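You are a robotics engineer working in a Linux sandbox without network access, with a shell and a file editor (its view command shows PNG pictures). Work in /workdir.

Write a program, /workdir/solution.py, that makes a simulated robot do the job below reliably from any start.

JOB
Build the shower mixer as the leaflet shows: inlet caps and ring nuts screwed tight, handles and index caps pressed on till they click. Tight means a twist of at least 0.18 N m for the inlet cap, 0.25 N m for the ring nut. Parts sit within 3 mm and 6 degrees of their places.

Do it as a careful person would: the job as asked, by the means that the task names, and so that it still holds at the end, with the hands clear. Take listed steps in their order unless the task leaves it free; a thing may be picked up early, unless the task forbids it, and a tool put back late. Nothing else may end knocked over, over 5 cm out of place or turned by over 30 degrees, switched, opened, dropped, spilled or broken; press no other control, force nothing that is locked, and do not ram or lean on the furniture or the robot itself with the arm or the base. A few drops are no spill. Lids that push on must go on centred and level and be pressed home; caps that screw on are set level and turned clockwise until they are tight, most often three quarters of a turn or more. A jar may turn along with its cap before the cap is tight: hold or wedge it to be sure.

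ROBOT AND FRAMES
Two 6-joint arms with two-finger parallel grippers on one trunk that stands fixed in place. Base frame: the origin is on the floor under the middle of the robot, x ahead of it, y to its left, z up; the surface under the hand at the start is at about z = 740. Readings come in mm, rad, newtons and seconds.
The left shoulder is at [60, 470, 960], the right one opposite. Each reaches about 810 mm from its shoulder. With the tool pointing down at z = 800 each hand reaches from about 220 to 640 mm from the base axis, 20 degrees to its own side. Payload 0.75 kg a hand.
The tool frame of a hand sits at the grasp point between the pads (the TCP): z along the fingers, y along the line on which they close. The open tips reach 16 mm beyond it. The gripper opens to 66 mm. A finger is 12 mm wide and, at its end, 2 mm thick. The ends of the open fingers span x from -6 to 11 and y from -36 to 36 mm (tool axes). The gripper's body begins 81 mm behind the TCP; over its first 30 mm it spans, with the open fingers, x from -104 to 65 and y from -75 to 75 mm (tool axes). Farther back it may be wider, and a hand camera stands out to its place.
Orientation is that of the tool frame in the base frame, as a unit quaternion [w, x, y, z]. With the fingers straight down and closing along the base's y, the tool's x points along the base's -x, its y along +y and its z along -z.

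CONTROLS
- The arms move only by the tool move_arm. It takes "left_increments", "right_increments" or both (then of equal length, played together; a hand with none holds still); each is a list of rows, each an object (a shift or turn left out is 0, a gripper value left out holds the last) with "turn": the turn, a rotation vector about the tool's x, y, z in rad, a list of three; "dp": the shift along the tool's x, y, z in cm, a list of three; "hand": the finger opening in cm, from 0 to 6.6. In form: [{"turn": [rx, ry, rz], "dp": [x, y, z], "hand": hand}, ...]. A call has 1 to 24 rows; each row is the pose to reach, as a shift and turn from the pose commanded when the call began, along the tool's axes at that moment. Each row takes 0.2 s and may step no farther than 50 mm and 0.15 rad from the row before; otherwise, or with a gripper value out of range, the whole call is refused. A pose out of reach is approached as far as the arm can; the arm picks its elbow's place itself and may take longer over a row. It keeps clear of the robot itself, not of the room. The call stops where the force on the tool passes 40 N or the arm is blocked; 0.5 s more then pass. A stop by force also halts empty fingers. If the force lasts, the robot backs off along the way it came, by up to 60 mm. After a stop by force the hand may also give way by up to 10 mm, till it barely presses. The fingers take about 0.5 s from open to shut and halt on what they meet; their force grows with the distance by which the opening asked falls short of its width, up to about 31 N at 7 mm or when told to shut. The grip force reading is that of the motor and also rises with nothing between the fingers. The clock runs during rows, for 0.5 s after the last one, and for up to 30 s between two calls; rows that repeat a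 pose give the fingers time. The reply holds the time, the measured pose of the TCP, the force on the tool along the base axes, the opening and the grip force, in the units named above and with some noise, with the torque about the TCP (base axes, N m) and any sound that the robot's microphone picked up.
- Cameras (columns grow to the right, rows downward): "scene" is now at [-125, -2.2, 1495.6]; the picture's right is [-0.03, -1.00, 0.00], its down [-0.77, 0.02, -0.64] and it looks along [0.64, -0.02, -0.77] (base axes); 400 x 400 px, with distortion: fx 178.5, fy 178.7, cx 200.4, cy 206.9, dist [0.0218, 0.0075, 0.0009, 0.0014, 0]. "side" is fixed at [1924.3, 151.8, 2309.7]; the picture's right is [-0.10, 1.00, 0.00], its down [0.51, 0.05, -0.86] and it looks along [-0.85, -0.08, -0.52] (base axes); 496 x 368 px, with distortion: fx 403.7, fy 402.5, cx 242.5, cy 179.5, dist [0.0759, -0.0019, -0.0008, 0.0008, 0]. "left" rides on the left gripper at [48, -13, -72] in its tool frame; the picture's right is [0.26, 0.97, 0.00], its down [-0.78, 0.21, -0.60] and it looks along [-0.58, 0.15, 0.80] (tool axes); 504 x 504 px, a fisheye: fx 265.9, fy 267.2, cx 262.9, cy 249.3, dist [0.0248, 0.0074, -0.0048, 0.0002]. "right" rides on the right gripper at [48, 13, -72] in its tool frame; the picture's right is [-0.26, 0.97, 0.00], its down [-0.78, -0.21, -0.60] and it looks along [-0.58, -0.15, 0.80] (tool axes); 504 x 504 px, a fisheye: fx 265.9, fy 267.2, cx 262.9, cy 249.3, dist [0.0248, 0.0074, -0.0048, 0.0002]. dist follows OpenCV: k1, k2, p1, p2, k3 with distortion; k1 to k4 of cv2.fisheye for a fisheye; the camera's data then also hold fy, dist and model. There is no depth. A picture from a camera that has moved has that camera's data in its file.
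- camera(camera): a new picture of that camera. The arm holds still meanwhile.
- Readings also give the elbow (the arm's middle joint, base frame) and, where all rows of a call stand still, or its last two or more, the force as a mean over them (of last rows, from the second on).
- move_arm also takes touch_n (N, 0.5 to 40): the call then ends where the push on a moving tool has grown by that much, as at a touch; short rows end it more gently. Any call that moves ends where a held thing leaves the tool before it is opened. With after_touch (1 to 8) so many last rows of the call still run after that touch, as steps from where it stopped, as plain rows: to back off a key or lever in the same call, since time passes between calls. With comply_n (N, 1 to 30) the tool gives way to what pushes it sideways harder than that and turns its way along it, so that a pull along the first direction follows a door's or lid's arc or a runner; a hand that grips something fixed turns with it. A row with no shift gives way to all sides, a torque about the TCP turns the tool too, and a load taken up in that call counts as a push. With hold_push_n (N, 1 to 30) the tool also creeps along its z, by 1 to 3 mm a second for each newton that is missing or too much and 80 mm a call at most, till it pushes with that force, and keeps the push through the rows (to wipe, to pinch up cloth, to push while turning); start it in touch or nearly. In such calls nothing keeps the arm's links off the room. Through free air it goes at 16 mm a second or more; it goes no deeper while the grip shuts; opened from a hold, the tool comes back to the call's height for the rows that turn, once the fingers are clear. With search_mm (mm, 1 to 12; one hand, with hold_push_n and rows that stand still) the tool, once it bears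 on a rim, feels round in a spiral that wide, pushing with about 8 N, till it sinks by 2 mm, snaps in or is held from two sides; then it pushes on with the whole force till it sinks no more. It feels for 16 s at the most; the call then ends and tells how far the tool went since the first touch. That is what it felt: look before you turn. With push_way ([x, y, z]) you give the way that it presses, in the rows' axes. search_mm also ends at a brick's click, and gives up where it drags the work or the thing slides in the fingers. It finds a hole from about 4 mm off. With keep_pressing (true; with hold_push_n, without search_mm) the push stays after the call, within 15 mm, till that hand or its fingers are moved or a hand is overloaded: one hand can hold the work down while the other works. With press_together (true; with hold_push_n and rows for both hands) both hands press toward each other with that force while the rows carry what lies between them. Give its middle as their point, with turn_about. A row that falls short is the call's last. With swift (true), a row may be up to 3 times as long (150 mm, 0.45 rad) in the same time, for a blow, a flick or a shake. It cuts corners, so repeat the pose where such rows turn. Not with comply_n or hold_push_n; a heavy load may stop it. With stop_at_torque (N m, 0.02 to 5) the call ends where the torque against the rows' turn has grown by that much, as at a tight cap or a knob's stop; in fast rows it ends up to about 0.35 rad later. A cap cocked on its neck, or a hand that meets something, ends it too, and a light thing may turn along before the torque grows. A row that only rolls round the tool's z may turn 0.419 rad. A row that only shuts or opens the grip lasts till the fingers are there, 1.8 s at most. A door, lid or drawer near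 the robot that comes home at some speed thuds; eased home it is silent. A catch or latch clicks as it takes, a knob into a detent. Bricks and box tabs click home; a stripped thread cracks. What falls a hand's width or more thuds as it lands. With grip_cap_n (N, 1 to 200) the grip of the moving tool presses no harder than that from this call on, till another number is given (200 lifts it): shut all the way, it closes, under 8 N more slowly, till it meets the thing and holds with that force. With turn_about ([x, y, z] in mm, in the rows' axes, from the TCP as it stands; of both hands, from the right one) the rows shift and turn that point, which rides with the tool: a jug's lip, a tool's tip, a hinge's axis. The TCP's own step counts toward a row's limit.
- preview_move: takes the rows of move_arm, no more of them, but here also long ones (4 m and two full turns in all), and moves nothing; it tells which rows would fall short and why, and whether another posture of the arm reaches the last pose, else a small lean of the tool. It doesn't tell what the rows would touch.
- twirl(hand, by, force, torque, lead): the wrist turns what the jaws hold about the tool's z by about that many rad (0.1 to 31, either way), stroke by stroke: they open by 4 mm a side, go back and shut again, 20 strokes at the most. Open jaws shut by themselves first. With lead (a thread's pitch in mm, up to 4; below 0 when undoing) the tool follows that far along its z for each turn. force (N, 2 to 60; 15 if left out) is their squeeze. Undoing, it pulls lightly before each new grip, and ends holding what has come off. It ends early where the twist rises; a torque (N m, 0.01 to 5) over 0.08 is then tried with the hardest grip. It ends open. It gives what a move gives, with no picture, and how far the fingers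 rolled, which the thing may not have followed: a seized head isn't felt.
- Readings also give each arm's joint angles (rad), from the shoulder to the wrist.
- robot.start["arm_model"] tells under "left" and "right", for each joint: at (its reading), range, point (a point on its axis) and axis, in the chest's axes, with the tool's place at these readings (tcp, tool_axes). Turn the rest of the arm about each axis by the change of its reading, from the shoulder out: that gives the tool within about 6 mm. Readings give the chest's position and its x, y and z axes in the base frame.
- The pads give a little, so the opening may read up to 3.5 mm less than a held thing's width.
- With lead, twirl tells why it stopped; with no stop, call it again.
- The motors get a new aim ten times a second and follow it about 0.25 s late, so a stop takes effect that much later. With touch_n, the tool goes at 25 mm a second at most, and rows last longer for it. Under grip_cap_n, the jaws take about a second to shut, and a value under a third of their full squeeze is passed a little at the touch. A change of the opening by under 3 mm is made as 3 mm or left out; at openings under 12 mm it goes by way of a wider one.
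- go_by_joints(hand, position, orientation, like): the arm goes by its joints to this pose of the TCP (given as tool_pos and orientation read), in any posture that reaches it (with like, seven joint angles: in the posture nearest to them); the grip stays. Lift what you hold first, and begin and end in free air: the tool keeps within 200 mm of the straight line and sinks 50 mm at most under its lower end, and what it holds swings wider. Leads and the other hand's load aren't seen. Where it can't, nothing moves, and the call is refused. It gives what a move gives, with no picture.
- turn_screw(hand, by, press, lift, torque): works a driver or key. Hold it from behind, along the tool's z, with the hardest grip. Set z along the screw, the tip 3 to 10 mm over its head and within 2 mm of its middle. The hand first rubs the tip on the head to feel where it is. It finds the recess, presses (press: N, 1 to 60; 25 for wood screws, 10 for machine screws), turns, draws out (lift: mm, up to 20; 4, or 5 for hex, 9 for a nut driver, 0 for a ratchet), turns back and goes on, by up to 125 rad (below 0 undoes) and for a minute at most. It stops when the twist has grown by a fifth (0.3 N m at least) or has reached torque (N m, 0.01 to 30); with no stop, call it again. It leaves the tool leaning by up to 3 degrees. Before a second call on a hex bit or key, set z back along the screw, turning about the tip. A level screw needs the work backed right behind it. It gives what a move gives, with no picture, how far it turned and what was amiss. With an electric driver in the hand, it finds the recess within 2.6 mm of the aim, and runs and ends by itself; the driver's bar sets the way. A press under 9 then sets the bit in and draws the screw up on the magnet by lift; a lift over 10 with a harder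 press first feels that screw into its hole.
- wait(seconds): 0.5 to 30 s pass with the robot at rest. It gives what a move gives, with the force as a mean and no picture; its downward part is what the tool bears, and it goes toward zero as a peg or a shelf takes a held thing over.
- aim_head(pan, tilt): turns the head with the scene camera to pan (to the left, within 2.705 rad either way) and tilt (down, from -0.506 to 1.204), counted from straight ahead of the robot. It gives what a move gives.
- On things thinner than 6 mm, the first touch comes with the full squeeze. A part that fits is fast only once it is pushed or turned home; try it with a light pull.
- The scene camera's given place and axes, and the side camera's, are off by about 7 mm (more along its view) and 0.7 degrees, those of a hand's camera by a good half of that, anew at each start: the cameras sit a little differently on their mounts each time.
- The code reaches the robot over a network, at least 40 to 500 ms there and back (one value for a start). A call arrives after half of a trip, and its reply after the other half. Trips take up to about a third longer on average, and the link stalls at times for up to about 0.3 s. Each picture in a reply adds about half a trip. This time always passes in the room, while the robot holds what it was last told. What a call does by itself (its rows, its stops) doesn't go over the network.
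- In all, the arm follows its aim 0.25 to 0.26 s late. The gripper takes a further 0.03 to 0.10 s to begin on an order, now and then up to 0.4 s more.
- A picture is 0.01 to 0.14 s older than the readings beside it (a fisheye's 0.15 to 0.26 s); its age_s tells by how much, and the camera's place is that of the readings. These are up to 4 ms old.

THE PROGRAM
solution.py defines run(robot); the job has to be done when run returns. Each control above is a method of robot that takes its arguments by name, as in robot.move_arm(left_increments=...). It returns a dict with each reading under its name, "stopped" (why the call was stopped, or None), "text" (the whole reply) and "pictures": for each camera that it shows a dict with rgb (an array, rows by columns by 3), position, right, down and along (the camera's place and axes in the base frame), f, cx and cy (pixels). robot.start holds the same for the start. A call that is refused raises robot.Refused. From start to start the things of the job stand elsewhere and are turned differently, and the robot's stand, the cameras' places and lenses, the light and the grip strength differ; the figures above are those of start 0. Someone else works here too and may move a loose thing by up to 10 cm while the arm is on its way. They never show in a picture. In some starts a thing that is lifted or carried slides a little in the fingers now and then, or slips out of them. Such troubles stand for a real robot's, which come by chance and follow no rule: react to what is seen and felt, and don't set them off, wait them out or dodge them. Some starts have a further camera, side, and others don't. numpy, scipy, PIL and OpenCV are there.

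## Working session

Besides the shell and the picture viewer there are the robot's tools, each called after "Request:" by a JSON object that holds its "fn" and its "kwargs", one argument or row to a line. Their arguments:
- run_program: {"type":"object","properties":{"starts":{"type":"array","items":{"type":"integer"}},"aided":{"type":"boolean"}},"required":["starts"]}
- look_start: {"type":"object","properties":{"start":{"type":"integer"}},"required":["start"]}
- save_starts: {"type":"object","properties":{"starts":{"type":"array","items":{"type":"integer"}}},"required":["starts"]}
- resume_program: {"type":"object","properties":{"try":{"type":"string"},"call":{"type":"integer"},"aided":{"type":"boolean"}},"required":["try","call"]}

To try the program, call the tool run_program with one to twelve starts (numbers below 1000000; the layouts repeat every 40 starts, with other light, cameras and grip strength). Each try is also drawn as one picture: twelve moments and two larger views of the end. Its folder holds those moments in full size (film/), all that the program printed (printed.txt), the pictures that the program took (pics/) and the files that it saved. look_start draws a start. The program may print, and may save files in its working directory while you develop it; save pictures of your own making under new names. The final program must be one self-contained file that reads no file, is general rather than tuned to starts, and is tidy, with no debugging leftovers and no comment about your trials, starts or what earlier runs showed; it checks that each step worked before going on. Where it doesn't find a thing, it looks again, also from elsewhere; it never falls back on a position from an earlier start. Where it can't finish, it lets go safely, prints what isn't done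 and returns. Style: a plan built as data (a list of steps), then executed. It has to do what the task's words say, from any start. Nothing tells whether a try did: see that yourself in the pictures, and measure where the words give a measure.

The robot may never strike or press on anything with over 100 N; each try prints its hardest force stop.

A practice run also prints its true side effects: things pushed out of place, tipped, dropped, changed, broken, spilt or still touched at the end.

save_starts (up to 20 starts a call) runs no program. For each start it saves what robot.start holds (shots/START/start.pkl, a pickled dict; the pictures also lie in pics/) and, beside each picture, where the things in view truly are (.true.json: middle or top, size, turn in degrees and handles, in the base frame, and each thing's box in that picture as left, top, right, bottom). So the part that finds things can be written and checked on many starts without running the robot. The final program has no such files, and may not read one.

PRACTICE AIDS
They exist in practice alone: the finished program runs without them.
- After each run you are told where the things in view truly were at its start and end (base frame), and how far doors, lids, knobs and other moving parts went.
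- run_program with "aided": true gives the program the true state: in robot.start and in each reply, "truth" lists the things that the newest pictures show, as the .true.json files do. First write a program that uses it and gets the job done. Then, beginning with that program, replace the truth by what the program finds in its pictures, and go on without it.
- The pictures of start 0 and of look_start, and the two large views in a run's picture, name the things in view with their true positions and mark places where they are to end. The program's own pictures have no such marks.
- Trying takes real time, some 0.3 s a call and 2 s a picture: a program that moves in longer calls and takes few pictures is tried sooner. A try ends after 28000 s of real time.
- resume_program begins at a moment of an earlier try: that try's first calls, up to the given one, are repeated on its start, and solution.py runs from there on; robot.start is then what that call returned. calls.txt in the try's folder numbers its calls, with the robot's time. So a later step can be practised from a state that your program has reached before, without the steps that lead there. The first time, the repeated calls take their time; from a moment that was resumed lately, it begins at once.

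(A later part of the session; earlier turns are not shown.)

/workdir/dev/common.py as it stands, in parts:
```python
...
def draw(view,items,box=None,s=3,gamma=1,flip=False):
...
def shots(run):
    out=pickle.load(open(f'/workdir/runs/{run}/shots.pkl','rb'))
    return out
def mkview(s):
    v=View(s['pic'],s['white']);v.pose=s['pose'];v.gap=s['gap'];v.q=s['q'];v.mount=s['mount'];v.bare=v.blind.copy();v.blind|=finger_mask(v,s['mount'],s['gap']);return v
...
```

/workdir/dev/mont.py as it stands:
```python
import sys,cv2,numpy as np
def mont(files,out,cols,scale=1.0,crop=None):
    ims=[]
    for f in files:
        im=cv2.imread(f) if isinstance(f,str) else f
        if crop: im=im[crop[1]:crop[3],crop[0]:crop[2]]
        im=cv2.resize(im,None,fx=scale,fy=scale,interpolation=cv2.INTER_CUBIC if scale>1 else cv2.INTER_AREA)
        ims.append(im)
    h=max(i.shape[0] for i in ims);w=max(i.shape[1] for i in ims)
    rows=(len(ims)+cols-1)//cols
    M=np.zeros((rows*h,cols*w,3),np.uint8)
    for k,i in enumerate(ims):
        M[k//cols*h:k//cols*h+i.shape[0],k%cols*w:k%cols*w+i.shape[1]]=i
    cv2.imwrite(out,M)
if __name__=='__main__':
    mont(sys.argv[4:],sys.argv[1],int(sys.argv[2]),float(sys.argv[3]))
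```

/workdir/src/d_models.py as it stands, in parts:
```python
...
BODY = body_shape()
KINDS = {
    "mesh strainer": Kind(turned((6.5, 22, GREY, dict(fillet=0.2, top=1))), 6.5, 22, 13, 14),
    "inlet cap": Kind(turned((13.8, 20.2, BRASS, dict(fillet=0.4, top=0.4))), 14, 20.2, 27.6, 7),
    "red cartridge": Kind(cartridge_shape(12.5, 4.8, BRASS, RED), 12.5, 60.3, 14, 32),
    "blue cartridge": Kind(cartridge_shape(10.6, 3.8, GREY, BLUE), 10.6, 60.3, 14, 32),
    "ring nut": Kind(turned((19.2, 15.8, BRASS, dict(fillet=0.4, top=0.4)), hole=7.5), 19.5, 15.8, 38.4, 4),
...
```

```bash
cd /workdir && for s in 8 21 30; do echo == $s; sed -n '/CHECKPOINT dragged/,/Traceback/p' runs/016_start$s/log.txt | grep -v 'held fit\|body fit\| bear\|^press' | cut -c1-150 | head -52; done; cd dev; cat > v3.py <<'E'
from common import *
S=shots(sys.argv[1]);ims=[]
a,b=int(sys.argv[2]),int(sys.argv[3])
for s in S:
    if a<=s['call']<=b:
        v=mkview(s);it=[(BODY if n=='body' else KINDS[n].shape,T) for n,T in s['fits']]
        im=draw(v,it,(60,20,460,400),1.0 if len(sys.argv)<5 else float(sys.argv[4]));cv2.putText(im,f"{s['call']} {s['tag']}",(5,15),0,0.5,(0,0,255),1);ims.append(im)
mont(ims[:12],'m.png',4)
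E
python3 v3.py 016_start3 69 112
```

```text
== 8
CHECKPOINT dragged 71
find red cartridge 0.73 0.72 [496.98 277.54 743.72]
grasp miss [-0.53  0.47 -0.57]
held gap 12.7 [ 0.09 -0.64  0.78  0.13  0.54  0.  ]
   mate [ 2.45 -0.55  5.04] [-0.48  0.38 -6.75] [-0.88  0.25 -7.76] [-10.4  17.4  -0.8]
red cartridge: off [ 1.22 -1.4 ] z [ 50. 113.] tilt 3 yaw -168.0 body [306.  12.] 142
red cartridge: off [-0.8  -0.44] z [30. 91.] tilt 0 yaw -166.0 body [306.  12.] 142
DONE red cartridge: off [-0.8  -0.44] z [30. 91.] tilt 0 yaw -166.0 body [306.  12.] 142
find blue cartridge 0.68 0.59 [556.37 240.03 743.54]
grasp miss [0.39 1.27 0.36]
held gap 12.5 [-0.54  0.69  0.66  0.41 -0.65 -0.  ]
   mate [ 2.21 -0.64  2.31] [-0.62  0.44 -3.16] [-0.9   0.56 -6.17] [-6.2 11.4  0.6]
blue cartridge: off [ 0.63 -0.96] z [ 51. 113.] tilt 1 yaw -42.0 body [306.  12.] 142
blue cartridge: off [-0.78 -0.79] z [30. 91.] tilt 0 yaw -41.0 body [306.  12.] 142
DONE blue cartridge: off [-0.78 -0.79] z [30. 91.] tilt 0 yaw -41.0 body [306.  12.] 142
CHECKPOINT cartridges 139
find ring nut 0.84 0.72 [619.87 282.83 744.08]
grasp miss [0.21 0.18 0.63]
held gap 38.0 [-0.28 -0.52  1.26  0.45  0.13  0.  ]
   mate [-0.73  0.12  4.15] [ 0.8   0.51 -4.96] [ 0.28  0.63 -6.33] [-10.   15.3   4. ]
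ring nut: off [ 0.6  -0.62] z [51. 67.] tilt 0 yaw -133.0 body [307.  12.] 142
ring nut: off [ 0.6  -0.62] z [51. 67.] tilt 0 yaw -134.0 body [307.  12.] 142
regrip [ 0.11 -0.87  0.72]
   roll 1.9 0.08 37.7 [ 0.43  0.2  -0.84]
   roll 3.8 0.05 37.7 [-0.54  0.04 -1.75]
   roll 5.6 0.05 37.7 [-0.32  0.63 -1.98]
regrip [-0.52  0.12 -0.87]
   roll 7.5 0.09 37.7 [-0.56  0.3  -0.08]
   roll 9.4 0.12 37.7 [ 0.6   0.94 -0.85]
   roll 11.2 0.08 37.7 [ 0.9   0.17 -1.57]
regrip [-0.03 -0.01 -0.69]
   roll 13.1 0.11 38.0 [-0.55  0.38 -0.04]
   roll 15.0 0.11 37.7 [-0.33  0.05 -0.65]
   roll 16.8 0.01 37.7 [-0.21  0.27 -0.95]
regrip [ 0.47 -0.11  0.9 ]
   roll 18.7 0.05 38.0 [ 0.16  0.33 -1.14]
   call 214 move_arm {'stop_at_torque': 0.15} | stopped in row 9 (left hand): the torque grew by the amount asked; the commanded pose is now the measu
   roll 19.52 -0.35 37.7 [ 0.3  -0.21 -1.35]
ring nut: off [0.6  0.11] z [47. 63.] tilt 0 yaw -159.0 body [307.  12.] 143
   tight 89.27 32.58 0.06 0.11 37.7 [ 0.32 -0.22 -1.32]
   tight 81.72 50.03 0.31 0.26 37.7 [ 0.22 -0.24 -1.23]
   tight 64.5 57.82 0.42 0.28 37.7 [ 0.11 -0.22 -1.21]
   tight 35.3 53.62 0.47 0.35 37.7 [ 0.13 -0.4  -1.31]
ring nut: off [0.6  0.11] z [47. 63.] tilt 0 yaw -160.0 body [307.  12.] 143
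DONE ring nut: off [-0.2 -0.5] z [47. 63.] tilt 0 yaw -159.0 body [305.  16.] 143
find ring nut 0.91 0.89 [620.21 191.6  744.17]
grasp miss [-0.31  0.2  -0.07]
held gap 35.1 [-0.02  0.61  0.33 -0.41  0.2  -0.  ]
   call 277 move_arm {} | stops so far: 1, the hardest at 40 N / stopped in row 7 (left hand): the force on the tool passed its limit at 40 N (the rea
   call 278 move_arm {} | stops so far: 2, the hardest at 40 N / stopped in row 7 (left hand): the force on the tool passed its limit at 40 N (the rea
   mate [-2.94  0.19  2.32] [-2.42 -0.2   1.48] [-7.21 -0.06 -0.92] [-1.9  3.4  4. ]
ring nut: off [-12.29   6.75] z [ 65. 102.] tilt 29 yaw -130.0 body [306.  13.] 144
== 21
CHECKPOINT dragged 66
find red cartridge 0.75 0.76 [594.96 321.92 743.85]
grasp miss [ 0.8  -1.82  2.79]
held gap 12.8 [-1.08 -1.77  1.38  0.45  2.51  0.  ]
   mate [ 2.43 -0.17  2.89] [ 1.    2.09 -3.87] [ 0.88  1.84 -5.74] [-6.1 13.2 -0.2]
red cartridge: off [ 1.2  -0.07] z [ 51. 113.] tilt 2 yaw -145.0 body [309.   4.] 17
red cartridge: off [ 1.2  -0.07] z [30. 92.] tilt 2 yaw -144.0 body [309.   4.] 17
DONE red cartridge: off [0.24 0.22] z [30. 91.] tilt 0 yaw -144.0 body [309.   4.] 17
find blue cartridge 0.72 0.68 [557.83 249.14 743.83]
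grasp miss [0.72 1.7  0.78]
held gap 12.5 [ 1.29 -0.93  0.98 -0.9  -0.88  0.  ]
   mate [0.88 1.76 1.39] [-0.17  0.01 -3.38] [ 0.71 -0.18 -1.81] [-10.2  15.7   3.7]
blue cartridge: off [ 0.72 -0.51] z [ 55. 117.] tilt 0 yaw -9.0 body [309.   4.] 17
   mate [2.2  0.79 3.75] [ 0.79  0.61 -3.07] [ 0.63  0.58 -6.17] [-8.6 14.2  0.3]
blue cartridge: off [ 0.72 -0.51] z [ 50. 112.] tilt 2 yaw -6.0 body [309.   4.] 17
blue cartridge: off [ 0.72 -0.51] z [30. 92.] tilt 2 yaw -6.0 body [309.   4.] 17
DONE blue cartridge: off [0.05 0.74] z [30. 91.] tilt 0 yaw -6.0 body [309.   4.] 17
CHECKPOINT cartridges 154
find ring nut 0.94 0.84 [674.99 324.1  744.23]
grasp miss [ 0.52 -0.16  0.6 ]
held gap 37.7 [-0.13 -0.56  1.23 -0.22 -0.18  0.  ]
   mate [-1.91  0.18  4.33] [ 0.32 -0.01 -4.39] [ 0.24  0.   -5.53] [-8.8 17.4  7.6]
ring nut: off [0.24 0.22] z [51. 67.] tilt 0 yaw -142.0 body [309.   4.] 17
ring nut: off [0.24 0.22] z [51. 67.] tilt 0 yaw -143.0 body [309.   4.] 17
regrip [-0.48  0.07 -1.17]
   roll 1.9 0.05 37.7 [ 0.7  -0.52 -0.  ]
   roll 3.8 0.05 37.7 [-0.16 -0.76 -0.43]
   roll 5.6 0.06 37.7 [-0.37  0.07 -1.01]
regrip [-0.24  0.31 -1.13]
   roll 7.5 0.07 38.0 [ 0.52 -0.56  0.71]
   roll 9.4 0.05 38.0 [-0.2  -0.64  0.19]
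   roll 11.2 0.08 38.0 [-0.18 -0.2  -0.32]
regrip [-0.66  0.47  0.22]
   roll 13.1 0.06 38.3 [ 0.19 -0.42 -0.55]
   roll 15.0 0.1 38.3 [ 0.2  -0.4  -0.95]
   roll 16.8 0.05 38.3 [ 0.14 -0.27 -1.22]
regrip [0.37 0.48 0.49]
   roll 18.7 0.03 38.0 [-0.31 -0.36 -1.17]
   call 224 move_arm {'stop_at_torque': 0.15} | stopped in row 7 (left hand): the torque grew by the amount asked; the commanded pose is now the measu
   roll 19.32 -0.23 38.0 [-0.03 -0.47 -1.27]
ring nut: off [-0.05 -0.74] z [47. 63.] tilt 0 yaw -167.0 body [309.   5.] 17
   tight 329.5 28.95 0.03 0.05 38.0 [-0.12 -0.48 -1.27]
   tight 322.65 47.1 0.23 0.24 38.0 [-0.05 -0.43 -1.25]
   tight 299.55 49.0 0.35 0.29 38.0 [-0.15 -0.46 -1.26]
   tight 278.73 53.18 0.36 0.44 38.0 [-0.17 -0.42 -1.28]
   tight 251.09 50.54 0.38 0.33 38.0 [-0.15 -0.65 -1.29]
   tight 227.08 51.53 0.54 0.39 38.0 [-0.43 -0.44 -1.28]
ring nut: off [-0.05 -0.74] z [47. 63.] tilt 0 yaw -171.0 body [309.   5.] 17
DONE ring nut: off [-0.45 -0.01] z [47. 63.] tilt 0 yaw -171.0 body [307.   8.] 15
find ring nut 0.95 0.89 [677.65 234.   744.36]
grasp miss [-0.18  0.07 -0.2 ]
held gap 0.0 [-0.03  0.37  0.41 -0.08  0.01 -0.  ]
== 30
CHECKPOINT dragged 81
find red cartridge 0.77 0.72 [509.37 364.18 743.64]
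grasp miss [-1.06  2.71 -2.52]
held gap 12.8 [-0.81  0.17  1.16 -0.64 -0.69  0.  ]
   mate [1.77 0.19 4.28] [ 0.38 -0.03 -5.3 ] [-0.58  0.19 -8.72] [-8.  15.4 -0.5]
red cartridge: off [-0.45  0.07] z [ 48. 110.] tilt 1 yaw -63.0 body [305.  27.] 137
red cartridge: off [-1.13  0.8 ] z [30. 91.] tilt 1 yaw -64.0 body [305.  27.] 137
DONE red cartridge: off [-0.45  0.07] z [30. 91.] tilt 0 yaw -65.0 body [305.  27.] 137
find blue cartridge 0.7 0.61 [556.45 386.06 743.5 ]
grasp miss [-0.49  0.59 -0.03]
held gap 12.4 [ 0.3  -0.03 -0.12  1.11  0.08 -0.  ]
   mate [2.97 0.03 4.24] [ 0.69  0.8  -1.8 ] [ 0.12  0.26 -7.77] [-6.3  8.5  0.4]
blue cartridge: off [ 0.45 -0.07] z [ 49. 110.] tilt 1 yaw 162.0 body [305.  27.] 137
blue cartridge: off [-0.96 -0.02] z [30. 91.] tilt 1 yaw 162.0 body [305.  27.] 137
DONE blue cartridge: off [-0.96 -0.02] z [30. 91.] tilt 0 yaw 161.0 body [305.  27.] 137
CHECKPOINT cartridges 154
find ring nut 0.88 0.72 [630.39 371.89 744.23]
grasp miss [-0.08  0.53  0.35]
held gap 37.6 [-0.16  0.6  -0.09  0.99  0.09  0.  ]
   mate [-1.77  0.17  2.41] [ 1.18  0.38 -6.86] [ 0.62  0.42 -6.97] [-10.5  14.    2.3]
ring nut: off [-0.45  0.07] z [51. 67.] tilt 0 yaw -140.0 body [305.  27.] 137
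ring nut: off [-0.45  0.07] z [51. 67.] tilt 0 yaw -140.0 body [305.  27.] 137
regrip [-0.29  0.68 -0.14]
   roll 1.9 0.05 37.6 [-1.03  0.46  0.03]
   roll 3.8 0.08 37.6 [ 0.38  0.81 -0.89]
   roll 5.6 0.07 37.6 [ 0.38 -0.13 -1.23]
regrip [ 0.34 -0.19 -1.03]
   roll 7.5 0.0 37.8 [-0.15  0.46  0.16]
   roll 9.4 0.1 37.6 [-0.15 -0.05 -0.54]
   roll 11.2 0.07 37.6 [-0.22  0.46 -0.89]
regrip [ 0.05  0.11 -0.47]
   roll 13.1 0.08 37.9 [ 0.34  0.31 -0.02]
   roll 15.0 0.1 37.9 [-0.23  0.01 -0.65]
   roll 16.8 0.08 37.9 [-0.18  0.41 -0.83]
regrip [-0.27 -0.06  0.3 ]
   roll 18.7 0.09 37.9 [-0.21  0.43 -0.62]
   call 233 move_arm {'stop_at_torque': 0.15} | stopped in row 9 (left hand): the torque grew by the amount asked; the commanded pose is now the measu
   roll 19.48 -0.28 37.9 [-0.02  0.11 -1.02]
ring nut: off [-0.45  0.07] z [47. 63.] tilt 0 yaw -164.0 body [305.  27.] 137
   tight 141.43 27.04 0.12 0.14 37.9 [ 0.    0.12 -1.01]
   tight 130.47 41.07 0.28 0.21 37.9 [ 0.01  0.17 -1.01]
   tight 99.36 34.97 0.27 0.24 37.9 [-0.16  0.15 -1.12]
   tight 75.22 35.82 0.26 0.19 37.9 [-0.27  0.14 -1.12]
   tight 51.88 37.48 0.2 0.2 37.8 [-0.38  0.16 -1.11]
   tight 21.07 31.67 0.1 0.11 37.6 [-0.57  0.45 -1.22]
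   tight -3.21 32.39 0.21 0.18 37.6 [-0.56  0.32 -1.22]
   tight -20.65 39.95 0.32 0.27 37.6 [-0.57  0.27 -1.21]
   tight -47.09 38.51 0.34 0.24 37.6 [-0.75  0.43 -1.13]
ring nut: off [-0.45  0.07] z [47. 63.] tilt 0 yaw -166.0 body [305.  27.] 137
DONE ring nut: off [0.23 0.07] z [47. 63.] tilt 0 yaw -165.0 body [304.  30.] 138
find ring nut 0.89 0.85 [631.02 281.19 743.87]
grasp miss [-4.42  1.26  0.12]
```

View /workdir/dev/m.png

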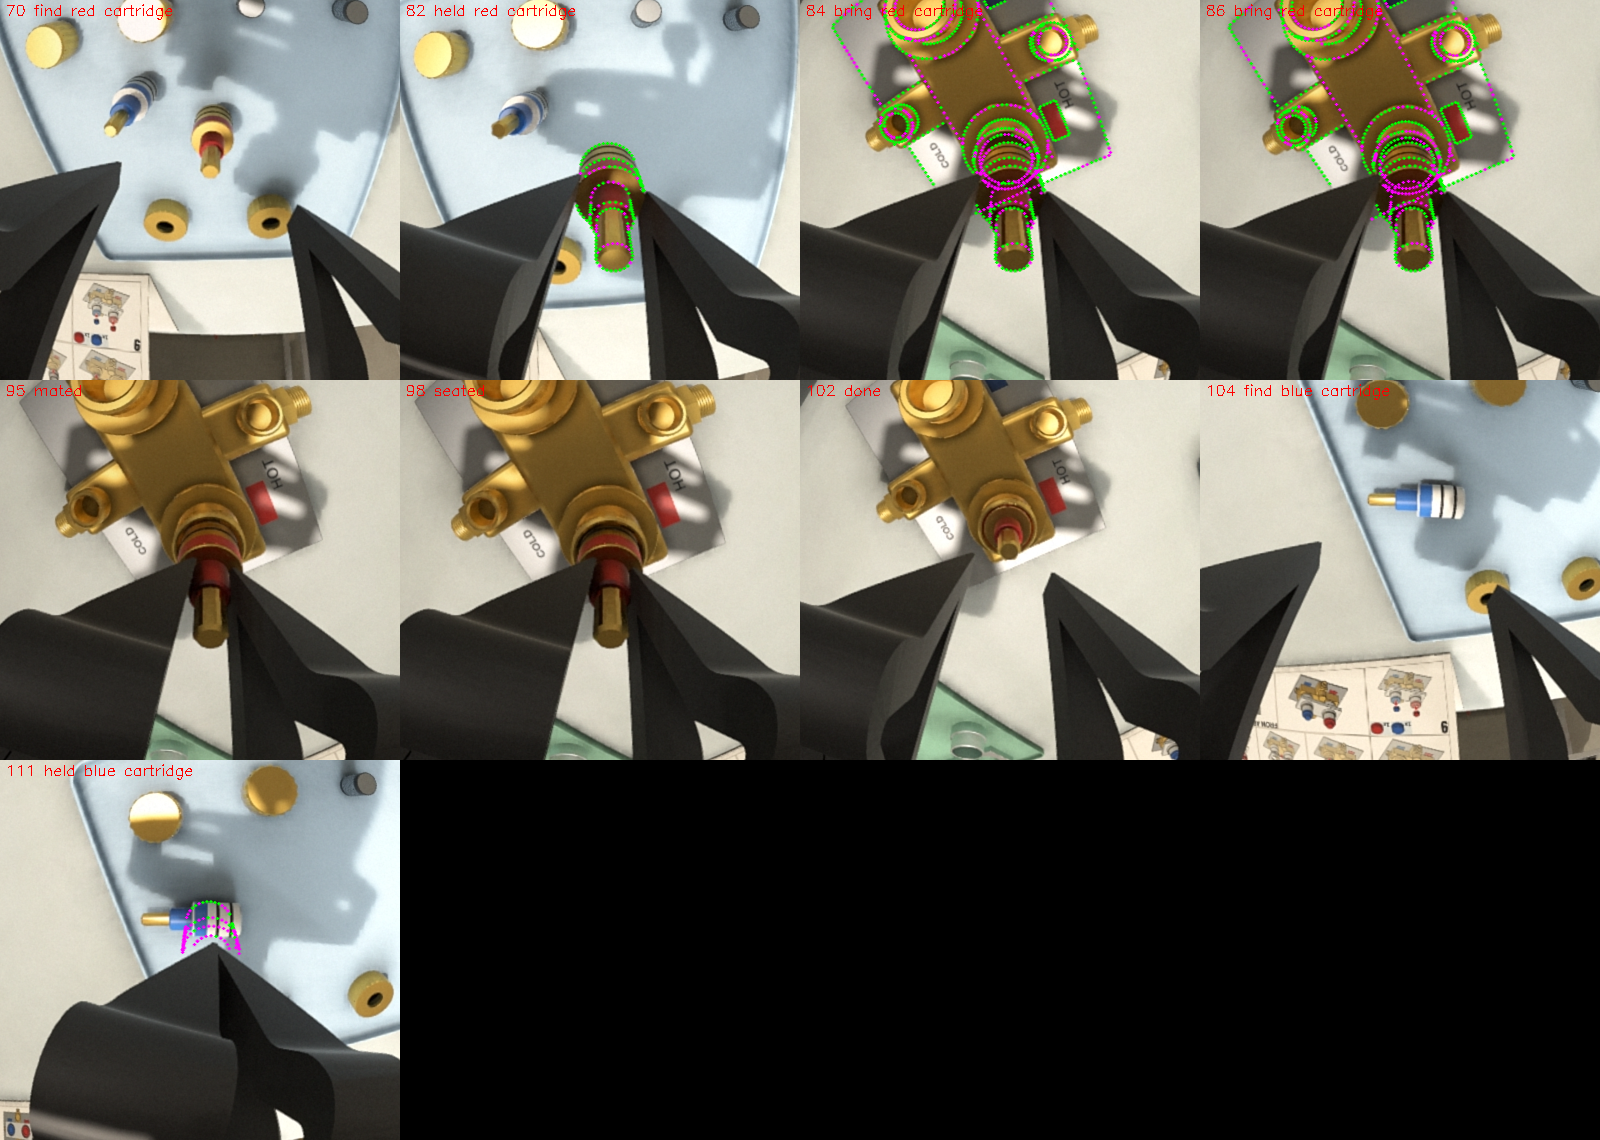

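```bash
cd /workdir/dev && python3 - <<'E'
from common import *
for st in(21,8):
  P=pickle.load(open(f'/workdir/runs/016_start{st}/plays.pkl','rb'))
  Q=[p for p in P if 'ring nut' in p['tag'] and p['tag'][:4] in('find','held')]
  for p in Q:print(p['call'],p['tag'],p['tool'][:3,3],p['tool'][:3,2],p['F'],p['gap'],p['q'])
E
python3 v3.py 016_start21 262 285
```

```text
158 find ring nut [669.77 321.16 791.52] [ 0.37 -0.1  -0.92] [-10.1   2.7   2.9] 54.5 [0.23 0.93 1.05 0.09 0.79 0.04]
159 find ring nut [671.34 322.2  784.18] [ 0.38 -0.1  -0.92] [-3.7  0.5  4.4] 54.5 [0.23 0.94 1.05 0.09 0.77 0.04]
160 find ring nut [670.96 323.37 763.67] [ 0.38 -0.1  -0.92] [-7.9  1.5  4.9] 54.5 [0.23 0.98 1.05 0.08 0.74 0.05]
161 find ring nut [671.91 324.16 763.53] [ 0.38 -0.09 -0.92] [-6.1  1.6  4. ] 54.5 [0.23 0.98 1.05 0.07 0.73 0.04]
162 find ring nut [672.02 324.15 763.53] [ 0.38 -0.09 -0.92] [-12.9   3.2   3.9] 54.5 [0.23 0.98 1.04 0.07 0.73 0.04]
163 find ring nut [671.18 325.04 763.57] [ 0.37 -0.09 -0.92] [-16.2   3.7   2.6] 54.5 [0.23 0.98 1.04 0.07 0.74 0.06]
164 find ring nut [671.4  325.04 763.57] [ 0.38 -0.09 -0.92] [-10.5   1.7   3.4] 37.7 [0.23 0.98 1.04 0.07 0.74 0.06]
165 find ring nut [668.61 324.22 842.13] [ 0.36 -0.1  -0.93] [-3.2 -0.8 -6.3] 37.7 [0.23 0.85 1.   0.08 0.92 0.05]
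272 find ring nut [659.87 240.21 785.11] [ 0.48 -0.19 -0.86] [-13.3   3.9   3.3] 55.1 [0.36 0.92 1.13 0.08 0.56 0.06]
273 find ring nut [660.01 241.04 773.54] [ 0.48 -0.19 -0.86] [-14.5   6.5   2.4] 55.1 [0.36 0.94 1.13 0.08 0.55 0.06]
274 find ring nut [664.33 239.71 763.47] [ 0.49 -0.19 -0.85] [-15.5   6.1  11. ] 55.1 [0.36 0.97 1.11 0.07 0.52 0.06]
275 find ring nut [673.73 235.24 763.73] [ 0.51 -0.2  -0.84] [-14.6   5.7  10.2] 55.1 [0.36 1.   1.07 0.09 0.52 0.03]
276 find ring nut [674.41 234.7  763.66] [ 0.5  -0.2  -0.84] [-14.5   3.9   7.6] 55.1 [0.36 1.   1.05 0.09 0.53 0.02]
277 find ring nut [672.34 236.03 763.77] [ 0.49 -0.19 -0.85] [-13.5   4.    4. ] 55.1 [0.36 1.   1.04 0.08 0.56 0.04]
278 find ring nut [672.56 236.17 763.66] [ 0.49 -0.19 -0.85] [-11.9   4.3   7.5] 0.0 [0.36 1.   1.04 0.08 0.56 0.04]
279 find ring nut [663.99 241.02 844.59] [ 0.48 -0.19 -0.86] [-2.   0.6 -5.5] 0.0 [0.36 0.83 1.09 0.08 0.7  0.06]
142 find ring nut [618.18 280.36 792.84] [ 0.18 -0.07 -0.98] [-12.8   4.6   2.7] 54.6 [ 0.32  0.9   1.06 -0.02  0.99 -0.  ]
143 find ring nut [619.72 279.75 784.64] [ 0.19 -0.08 -0.98] [ 2.5 -0.9  4. ] 54.6 [ 0.32  0.92  1.06 -0.02  0.97  0.  ]
144 find ring nut [619.12 278.27 765.81] [ 0.18 -0.09 -0.98] [ 3.8 -2.1  3. ] 54.6 [ 0.32  0.95  1.06 -0.01  0.93 -0.  ]
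145 find ring nut [620.32 284.19 764.51] [ 0.19 -0.06 -0.98] [ 3.5 -1.3  4.3] 54.6 [ 0.32  0.95  1.07 -0.05  0.93  0.  ]
146 find ring nut [619.53 282.69 763.74] [ 0.19 -0.06 -0.98] [-2.9  3.4  5.2] 54.6 [ 0.32  0.95  1.06 -0.04  0.93  0.  ]
147 find ring nut [619.57 282.78 763.66] [ 0.19 -0.06 -0.98] [-4.1  0.8  5.9] 38.0 [ 0.32  0.95  1.06 -0.04  0.93  0.01]
148 find ring nut [617.07 281.75 841.6 ] [ 0.17 -0.07 -0.98] [-0.1  0.3 -7.3] 38.0 [ 0.32  0.83  1.01 -0.03  1.11  0.01]
257 find ring nut [610.94 198.24 792.58] [ 0.32 -0.15 -0.94] [-5.9  2.7  3.2] 54.6 [ 0.46  0.89  1.11 -0.04  0.79  0.03]
258 find ring nut [608.69 198.43 780.26] [ 0.3  -0.15 -0.94] [-11.9   6.5   2.5] 54.6 [ 0.46  0.91  1.11 -0.04  0.78  0.02]
259 find ring nut [609.59 196.78 764.54] [ 0.3  -0.16 -0.94] [-13.1   6.6   7.9] 54.6 [ 0.46  0.95  1.1  -0.03  0.75  0.02]
260 find ring nut [619.69 192.25 764.44] [ 0.33 -0.17 -0.93] [-15.    8.4   7.6] 54.6 [ 0.46  0.97  1.06 -0.04  0.74 -0.  ]
261 find ring nut [619.58 191.9  764.57] [ 0.33 -0.17 -0.93] [-13.1   7.4   4.7] 54.6 [ 0.46  0.97  1.05 -0.03  0.75 -0.01]
262 find ring nut [619.54 192.1  764.46] [ 0.32 -0.16 -0.93] [-0.1  0.2  5.2] 54.6 [ 0.46  0.98  1.05 -0.04  0.75  0.01]
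263 find ring nut [618.07 192.62 764.3 ] [ 0.32 -0.16 -0.94] [1.4 0.3 5.8] 54.6 [ 0.46  0.98  1.05 -0.04  0.76  0.01]
264 find ring nut [617.87 194.68 764.41] [ 0.31 -0.16 -0.94] [0.7 0.2 6.8] 35.1 [ 0.46  0.98  1.04 -0.03  0.77  0.01]
265 find ring nut [608.93 200.32 847.13] [ 0.3  -0.15 -0.94] [ 1.4 -1.2 -6.3] 35.1 [ 0.46  0.81  1.08 -0.04  0.92  0.04]
```

View /workdir/dev/m.png

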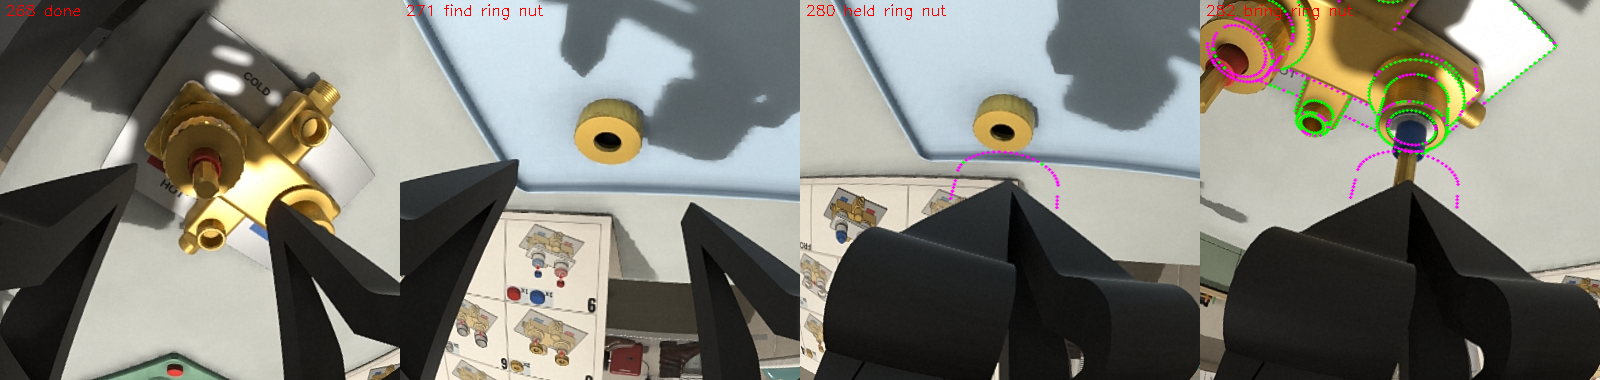

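```bash
cd /workdir; ls; ls src dev runs; wc -l src/* dev/*.py; cat dev/build.sh; cat src/a_math.py src/b_shape.py
```

```text
dev
pics
runs
shots
solution.py
src
start0
dev:
ba.py
ba0.py
bodyfits.pkl
bodym.py
build.sh
calib.pkl
common.py
e1.py
f0.py
f1.py
f2.py
f3.py
f4.py
f5.py
fr.py
fr2.py
geo.py
harness.py
id1.py
k1.py
k2.py
k3.py
lib0.py
m.png
m2.png
mont.py
mounts.pkl
p1.py
partm.py
plot.py
s1.py
summ.py
t1.py
t2.py
t3.py
t4.py
t5.py
t6.py
v0.py
v1.py
v2.py
v3.py
x1.py
x2.py
x3.py
x4.py
x5.py
x6.py
x7.py
x8.py
xlib.py

runs:
002_start1
004_start0
005_start0
006_start0
007_start0
007_start1
007_start12
007_start22
007_start34
007_start4
008_start0
008_start16
008_start8
009_start16
010_start16
010_start3
010_start8
011_start3
012_start16
012_start3
012_start8
013_start3
014_start16
014_start3
014_start8
015_start16
016_start21
016_start3
016_start30
016_start8

src:
a_math.py
b_shape.py
c_view.py
d_models.py
e_arm.py
f_search.py
   112 src/a_math.py
   137 src/b_shape.py
   161 src/c_view.py
   110 src/d_models.py
   299 src/e_arm.py
   107 src/f_search.py
    28 dev/ba.py
    30 dev/ba0.py
    19 dev/bodym.py
    45 dev/common.py
     8 dev/e1.py
     7 dev/f0.py
    11 dev/f1.py
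    35 dev/f2.py
    50 dev/f3.py
     9 dev/f4.py
     8 dev/f5.py
    10 dev/fr.py
    11 dev/fr2.py
    35 dev/geo.py
    50 dev/harness.py
     4 dev/id1.py
     8 dev/k1.py
     8 dev/k2.py
     3 dev/k3.py
    80 dev/lib0.py
    16 dev/mont.py
    23 dev/p1.py
    41 dev/partm.py
    12 dev/plot.py
    20 dev/s1.py
    11 dev/summ.py
    39 dev/t1.py
    13 dev/t2.py
     6 dev/t3.py
    34 dev/t4.py
    32 dev/t5.py
    17 dev/t6.py
     4 dev/v0.py
    10 dev/v1.py
     7 dev/v2.py
     8 dev/v3.py
    45 dev/x1.py
    14 dev/x2.py
    19 dev/x3.py
     8 dev/x4.py
    27 dev/x5.py
    34 dev/x6.py
    33 dev/x7.py
    38 dev/x8.py
   187 dev/xlib.py
  2083 total
#!/bin/bash
cd /workdir; cat src/[a-z]_*.py dev/harness.py "$@" > solution.py; python3 -m py_compile solution.py; rm -rf __pycache__
import math
from collections import namedtuple
from functools import cached_property

import cv2
import numpy as np
from scipy.spatial import ConvexHull

# ---------------------------------------------------------------- geometry

EX, EY, EZ = np.eye(3)


def rot(v):
    return cv2.Rodrigues(np.asarray(v, float))[0]


def rotvec(R):
    w = np.array([R[2, 1] - R[1, 2], R[0, 2] - R[2, 0], R[1, 0] - R[0, 1]]) / 2
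    s, c = np.linalg.norm(w), (np.trace(R) - 1) / 2
    if c < -0.99:
        return cv2.Rodrigues(np.ascontiguousarray(R))[0].ravel()
    return w * (math.atan2(s, c) / s if s > 1e-12 else 1.0)


def norm(v):
    return np.linalg.norm(v, axis=-1)


def unit(v):
    v = np.asarray(v, float)
    return v / (norm(v)[..., None] + 1e-12)


def dot(a, b):
    return (a * b).sum(-1)


def wrap(a):
    return (a + math.pi) % (2 * math.pi) - math.pi


def ramp(value, low, high):
    return np.clip((value - low) / (high - low), 0, 1)


def square_grid(xs, ys):
    """The points of a level grid as rows, y running fastest."""
    return np.stack(np.meshgrid(xs, ys, [0.0], indexing="ij"), -1).reshape(-1, 3)


def nearest_rotation(M):
    u, _, v = np.linalg.svd(M)
    return u @ v


def quat_matrix(q):
    q = unit(q)
    return rot(unit(q[1:]) * 2 * math.atan2(norm(q[1:]), q[0]))


def turn_between(a, b):
    """The smallest rotation that takes direction a to direction b."""
    c = np.cross(a, b)
    return rot(unit(c) * math.atan2(norm(c), a @ b))


def pose(R=None, p=(0, 0, 0)):
    T = np.eye(4)
    if R is not None:
        T[:3, :3] = R
    T[:3, 3] = p
    return T


def flat_pose(x, y, z, yaw=0.0):
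    return pose(rot(EZ * yaw), (x, y, z))


def yaw_of(T):
    return math.atan2(T[1, 0], T[0, 0])


def inv(T):
    return pose(T[:3, :3].T, -T[:3, :3].T @ T[:3, 3])


def apply(T, X):
    return np.asarray(X, float) @ T[:3, :3].T + T[:3, 3]


def nudge(d):
    """The pose made of a shift d[:3] and a rotation vector d[3:]."""
    return pose(rot(d[3:]), d[:3])


def twist(T):
    return np.r_[T[:3, 3], rotvec(T[:3, :3])]


def moved(T, shift):
    return pose(T[:3, :3], T[:3, 3] + shift)


def sample(image, uv):
    """Bilinear samples of an image at an array of pixel places."""
    flat = np.asarray(uv, np.float32).reshape(-1, 2)
    n = len(flat)
    flat = np.vstack([flat, np.zeros((-n % 512 + 512, 2), np.float32)]).reshape(-1, 512, 2)
    out = cv2.remap(image, flat, None, cv2.INTER_LINEAR, borderMode=cv2.BORDER_REPLICATE)
    return out.reshape(-1, *image.shape[2:])[:n].reshape(uv.shape[:-1] + image.shape[2:])


# ---------------------------------------------------------------- shapes

GREY, BRASS, RED, BLUE, CHROME, DARK, BORE = range(7)
TINT = np.array([[0, 0, 0], [.65, .1, -.75], [.82, -.41, -.41], [-.7, -.05, .75], [0, 0, 0], [0, 0, 0],
                 [.65, .1, -.75]])


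class Shape:
    """A rigid thing as solids that hide what is behind them and as samples along its edges.

    An edge sample is a point on the core of a rounded edge, with its tangent, the normals of the
    two faces that meet there, the radius of the rounding, its stuff, and how well it shows as an
    outline and as a crease."""

    def __init__(self):
        self.edges = np.zeros((0, 18))
        self.rods, self.blocks = [], []

    def add(self, core, tangent, n1, n2, radius, stuff, outline, crease, kind=0):
        rows = np.zeros((len(core), 18))
        rows[:, 0:3], rows[:, 3:6], rows[:, 6:9], rows[:, 9:12] = core, tangent, n1, n2
        rows[:, 12:17] = radius, stuff, outline, crease, kind
        rows[:, 17] = self.edges[:, 17].max(initial=-1) + 1
        self.edges = np.vstack([self.edges, rows])

    def line(self, a, b, n1, n2, radius, stuff, outline, crease, kind=0, step=2.5):
        a, b = np.array(a, float), np.array(b, float)
        n = max(2, int(norm(b - a) / step))
        core = a + np.outer((np.arange(n) + .5) / n, b - a)
        self.add(core, unit(b - a), n1, n2, radius, stuff, outline, crease, kind)

    def ring(self, at, r, z, face, side, radius, stuff, outline, crease, kind=0):
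        """A circular edge between a face looking up (+1) or down and a wall looking out (+1) or in."""
        n = int(np.clip(r * 3.5, 24, 64))
        a = np.arange(n) * 2 * math.pi / n
        out = np.c_[np.cos(a), np.sin(a), np.zeros(n)]
        core = np.array([at[0], at[1], z - face * radius]) + out * (r - side * radius)
        self.add(core, np.cross(EZ, out), EZ * face, out * side, radius, stuff, outline, crease, kind)

    def rod(self, at, r, z0, z1, stuff, fillet=0.0, top=0.5, sides=1.0, foot=1.0, seam=0.0, bore=0.0):
        self.rods.append((at[0], at[1], r, z0, z1, stuff, bore))
        self.ring(at, r, z1, 1, 1, fillet, stuff, 1.0 if top else 0.0, top)
        if foot:
            self.ring(at, r, z0, -1, 1, min(fillet, 0.5), stuff, foot, 0)
        if seam:
            self.ring(at, r, z0, 1, 1, 0, stuff, 0, seam)
        if sides and z1 - z0 > 3:
            for way in (1, -1):
                self.line((*at, z0 + 1), (*at, z1 - 1), EX, EX, r, stuff, sides, 0, way, 1.5)

    def hole(self, at, r, z, fillet, stuff, weight):
        self.ring(at, r, z, 1, -1, fillet, stuff, weight, weight, 2)

    def block(self, lo, hi, stuff, fillet=0.0, outline=1.0, crease=0.0, foot=1.0):
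        lo, hi = np.array(lo, float), np.array(hi, float)
        self.blocks.append((*lo, *hi, stuff))
        ends = {-1: lo + fillet, 1: hi - fillet}
        for k in range(3):
            i, j = (k + 1) % 3, (k + 2) % 3
            for si in (-1, 1):
                for sj in (-1, 1):
                    a, b = ends[-1].copy(), ends[1].copy()
                    a[i], a[j] = b[i], b[j] = ends[si][i], ends[sj][j]
                    low = (i == 2 and si < 0) or (j == 2 and sj < 0)
                    if b[k] - a[k] > 6:
                        self.line(a, b, np.eye(3)[i] * si, np.eye(3)[j] * sj, fillet, stuff,
                                  outline * (foot if low else 1), 0 if low else crease, step=3.5)

    def patch(self, x0, x1, y0, y1, z, stuff, weight):
        corners = [(x0, y0, z), (x1, y0, z), (x1, y1, z), (x0, y1, z)]
        for k in range(4):
            a, b = np.array(corners[k]), np.array(corners[(k + 1) % 4])
            self.line(a, b, EZ, np.cross(unit(b - a), EZ), 0, stuff, weight, weight, 3, 2.0)

    def joined(self, other, at):
        """This shape with another one standing at a place in its frame."""
        s = Shape()
        rows = other.edges.copy()
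        rows[:, :3] += at
        rows[:, 17] += self.edges[:, 17].max(initial=-1) + 1
        s.edges = np.vstack([self.edges, rows])
        s.rods = self.rods + [(x + at[0], y + at[1], r, z0 + at[2], z1 + at[2], *more)
                              for x, y, r, z0, z1, *more in other.rods]
        s.blocks = self.blocks + [(*(np.array(b[:3]) + at), *(np.array(b[3:6]) + at), b[6]) for b in other.blocks]
        return s

    def cast(self, eye, rays):
        """How far each ray from the eye goes till it meets a solid, and that solid's stuff."""
        depths, stuffs = [np.full((len(rays), 1), 1e6)], [-1]
        d = np.where(np.abs(rays) < 1e-9, 1e-9, rays)
        if self.rods:
            x, y, r, z0, z1, stuff, _ = np.array(self.rods).T
            ox, oy = eye[0] - x, eye[1] - y
            a = (d[:, 0] ** 2 + d[:, 1] ** 2)[:, None]
            b = d[:, :1] * ox + d[:, 1:2] * oy
            disc = b * b - a * (ox * ox + oy * oy - r * r)
            root = np.sqrt(np.maximum(disc, 0))
            t0, t1 = (z0 - eye[2]) / d[:, 2:], (z1 - eye[2]) / d[:, 2:]
            near = np.maximum((-b - root) / a, np.minimum(t0, t1))
            far = np.minimum((-b + root) / a, np.maximum(t0, t1))
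            depths.append(np.where((disc > 0) & (near < far) & (near > 0), near, 2e6))
            stuffs += list(stuff)
        if self.blocks:
            B = np.array(self.blocks)
            t0, t1 = (B[:, :3] - eye) / d[:, None], (B[:, 3:6] - eye) / d[:, None]
            near, far = np.minimum(t0, t1).max(2), np.maximum(t0, t1).min(2)
            depths.append(np.where((near < far) & (near > 0), near, 2e6))
            stuffs += list(B[:, 6])
        depths = np.hstack(depths)
        return depths.min(1), np.array(stuffs, int)[depths.argmin(1)]

    def contour(self, eye):
        """The edges that show from the eye: points, outward normals, weights, stuff inside and
        outside, and the number of the edge that each belongs to."""
        E = self.edges
        core, tangent, n1, n2 = E[:, 0:3], E[:, 3:6], E[:, 6:9], E[:, 9:12]
        radius, stuff, outline, crease, kind = E[:, 12:17].T
        v = unit(eye - core)
        across = unit(np.cross(tangent, v))
        f1, f2 = dot(n1, v), dot(n2, v)
        wall = np.abs(kind) == 1
        rim = ((f1 > 0) != (f2 > 0)) & (kind != 3) | wall
        both = (f1 > 0) & ((f2 > 0) | (kind == 3)) & ~wall
        out = across * np.where(wall, kind, np.sign(dot(across, np.where(rim[:, None], n1 + n2, n2))))[:, None]
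        lean = (radius / norm(eye - core))[:, None]
        X = core + radius[:, None] * np.where(rim[:, None], out * np.sqrt(1 - lean ** 2) + v * lean, unit(n1 + n2))
        weight = np.where(rim, outline, np.where(both, crease, 0))
        keep = weight > 0
        X, out, weight, stuff, kind, rim = X[keep], out[keep], weight[keep], stuff[keep], kind[keep], rim[keep]
        reach = norm(X - eye)
        probe = X + out * np.where(rim & (kind < 2), 1.5, 0)[:, None]
        depth, behind = self.cast(eye, unit(probe - eye))
        seen = depth > reach - 1.2
        behind = np.where(kind < 2, np.where(rim, behind, stuff), np.where((kind == 2) & (stuff == BRASS), BORE, GREY))
        return X[seen], out[seen], weight[seen], stuff[seen].astype(int), behind[seen].astype(int), E[keep, 17][seen]
```

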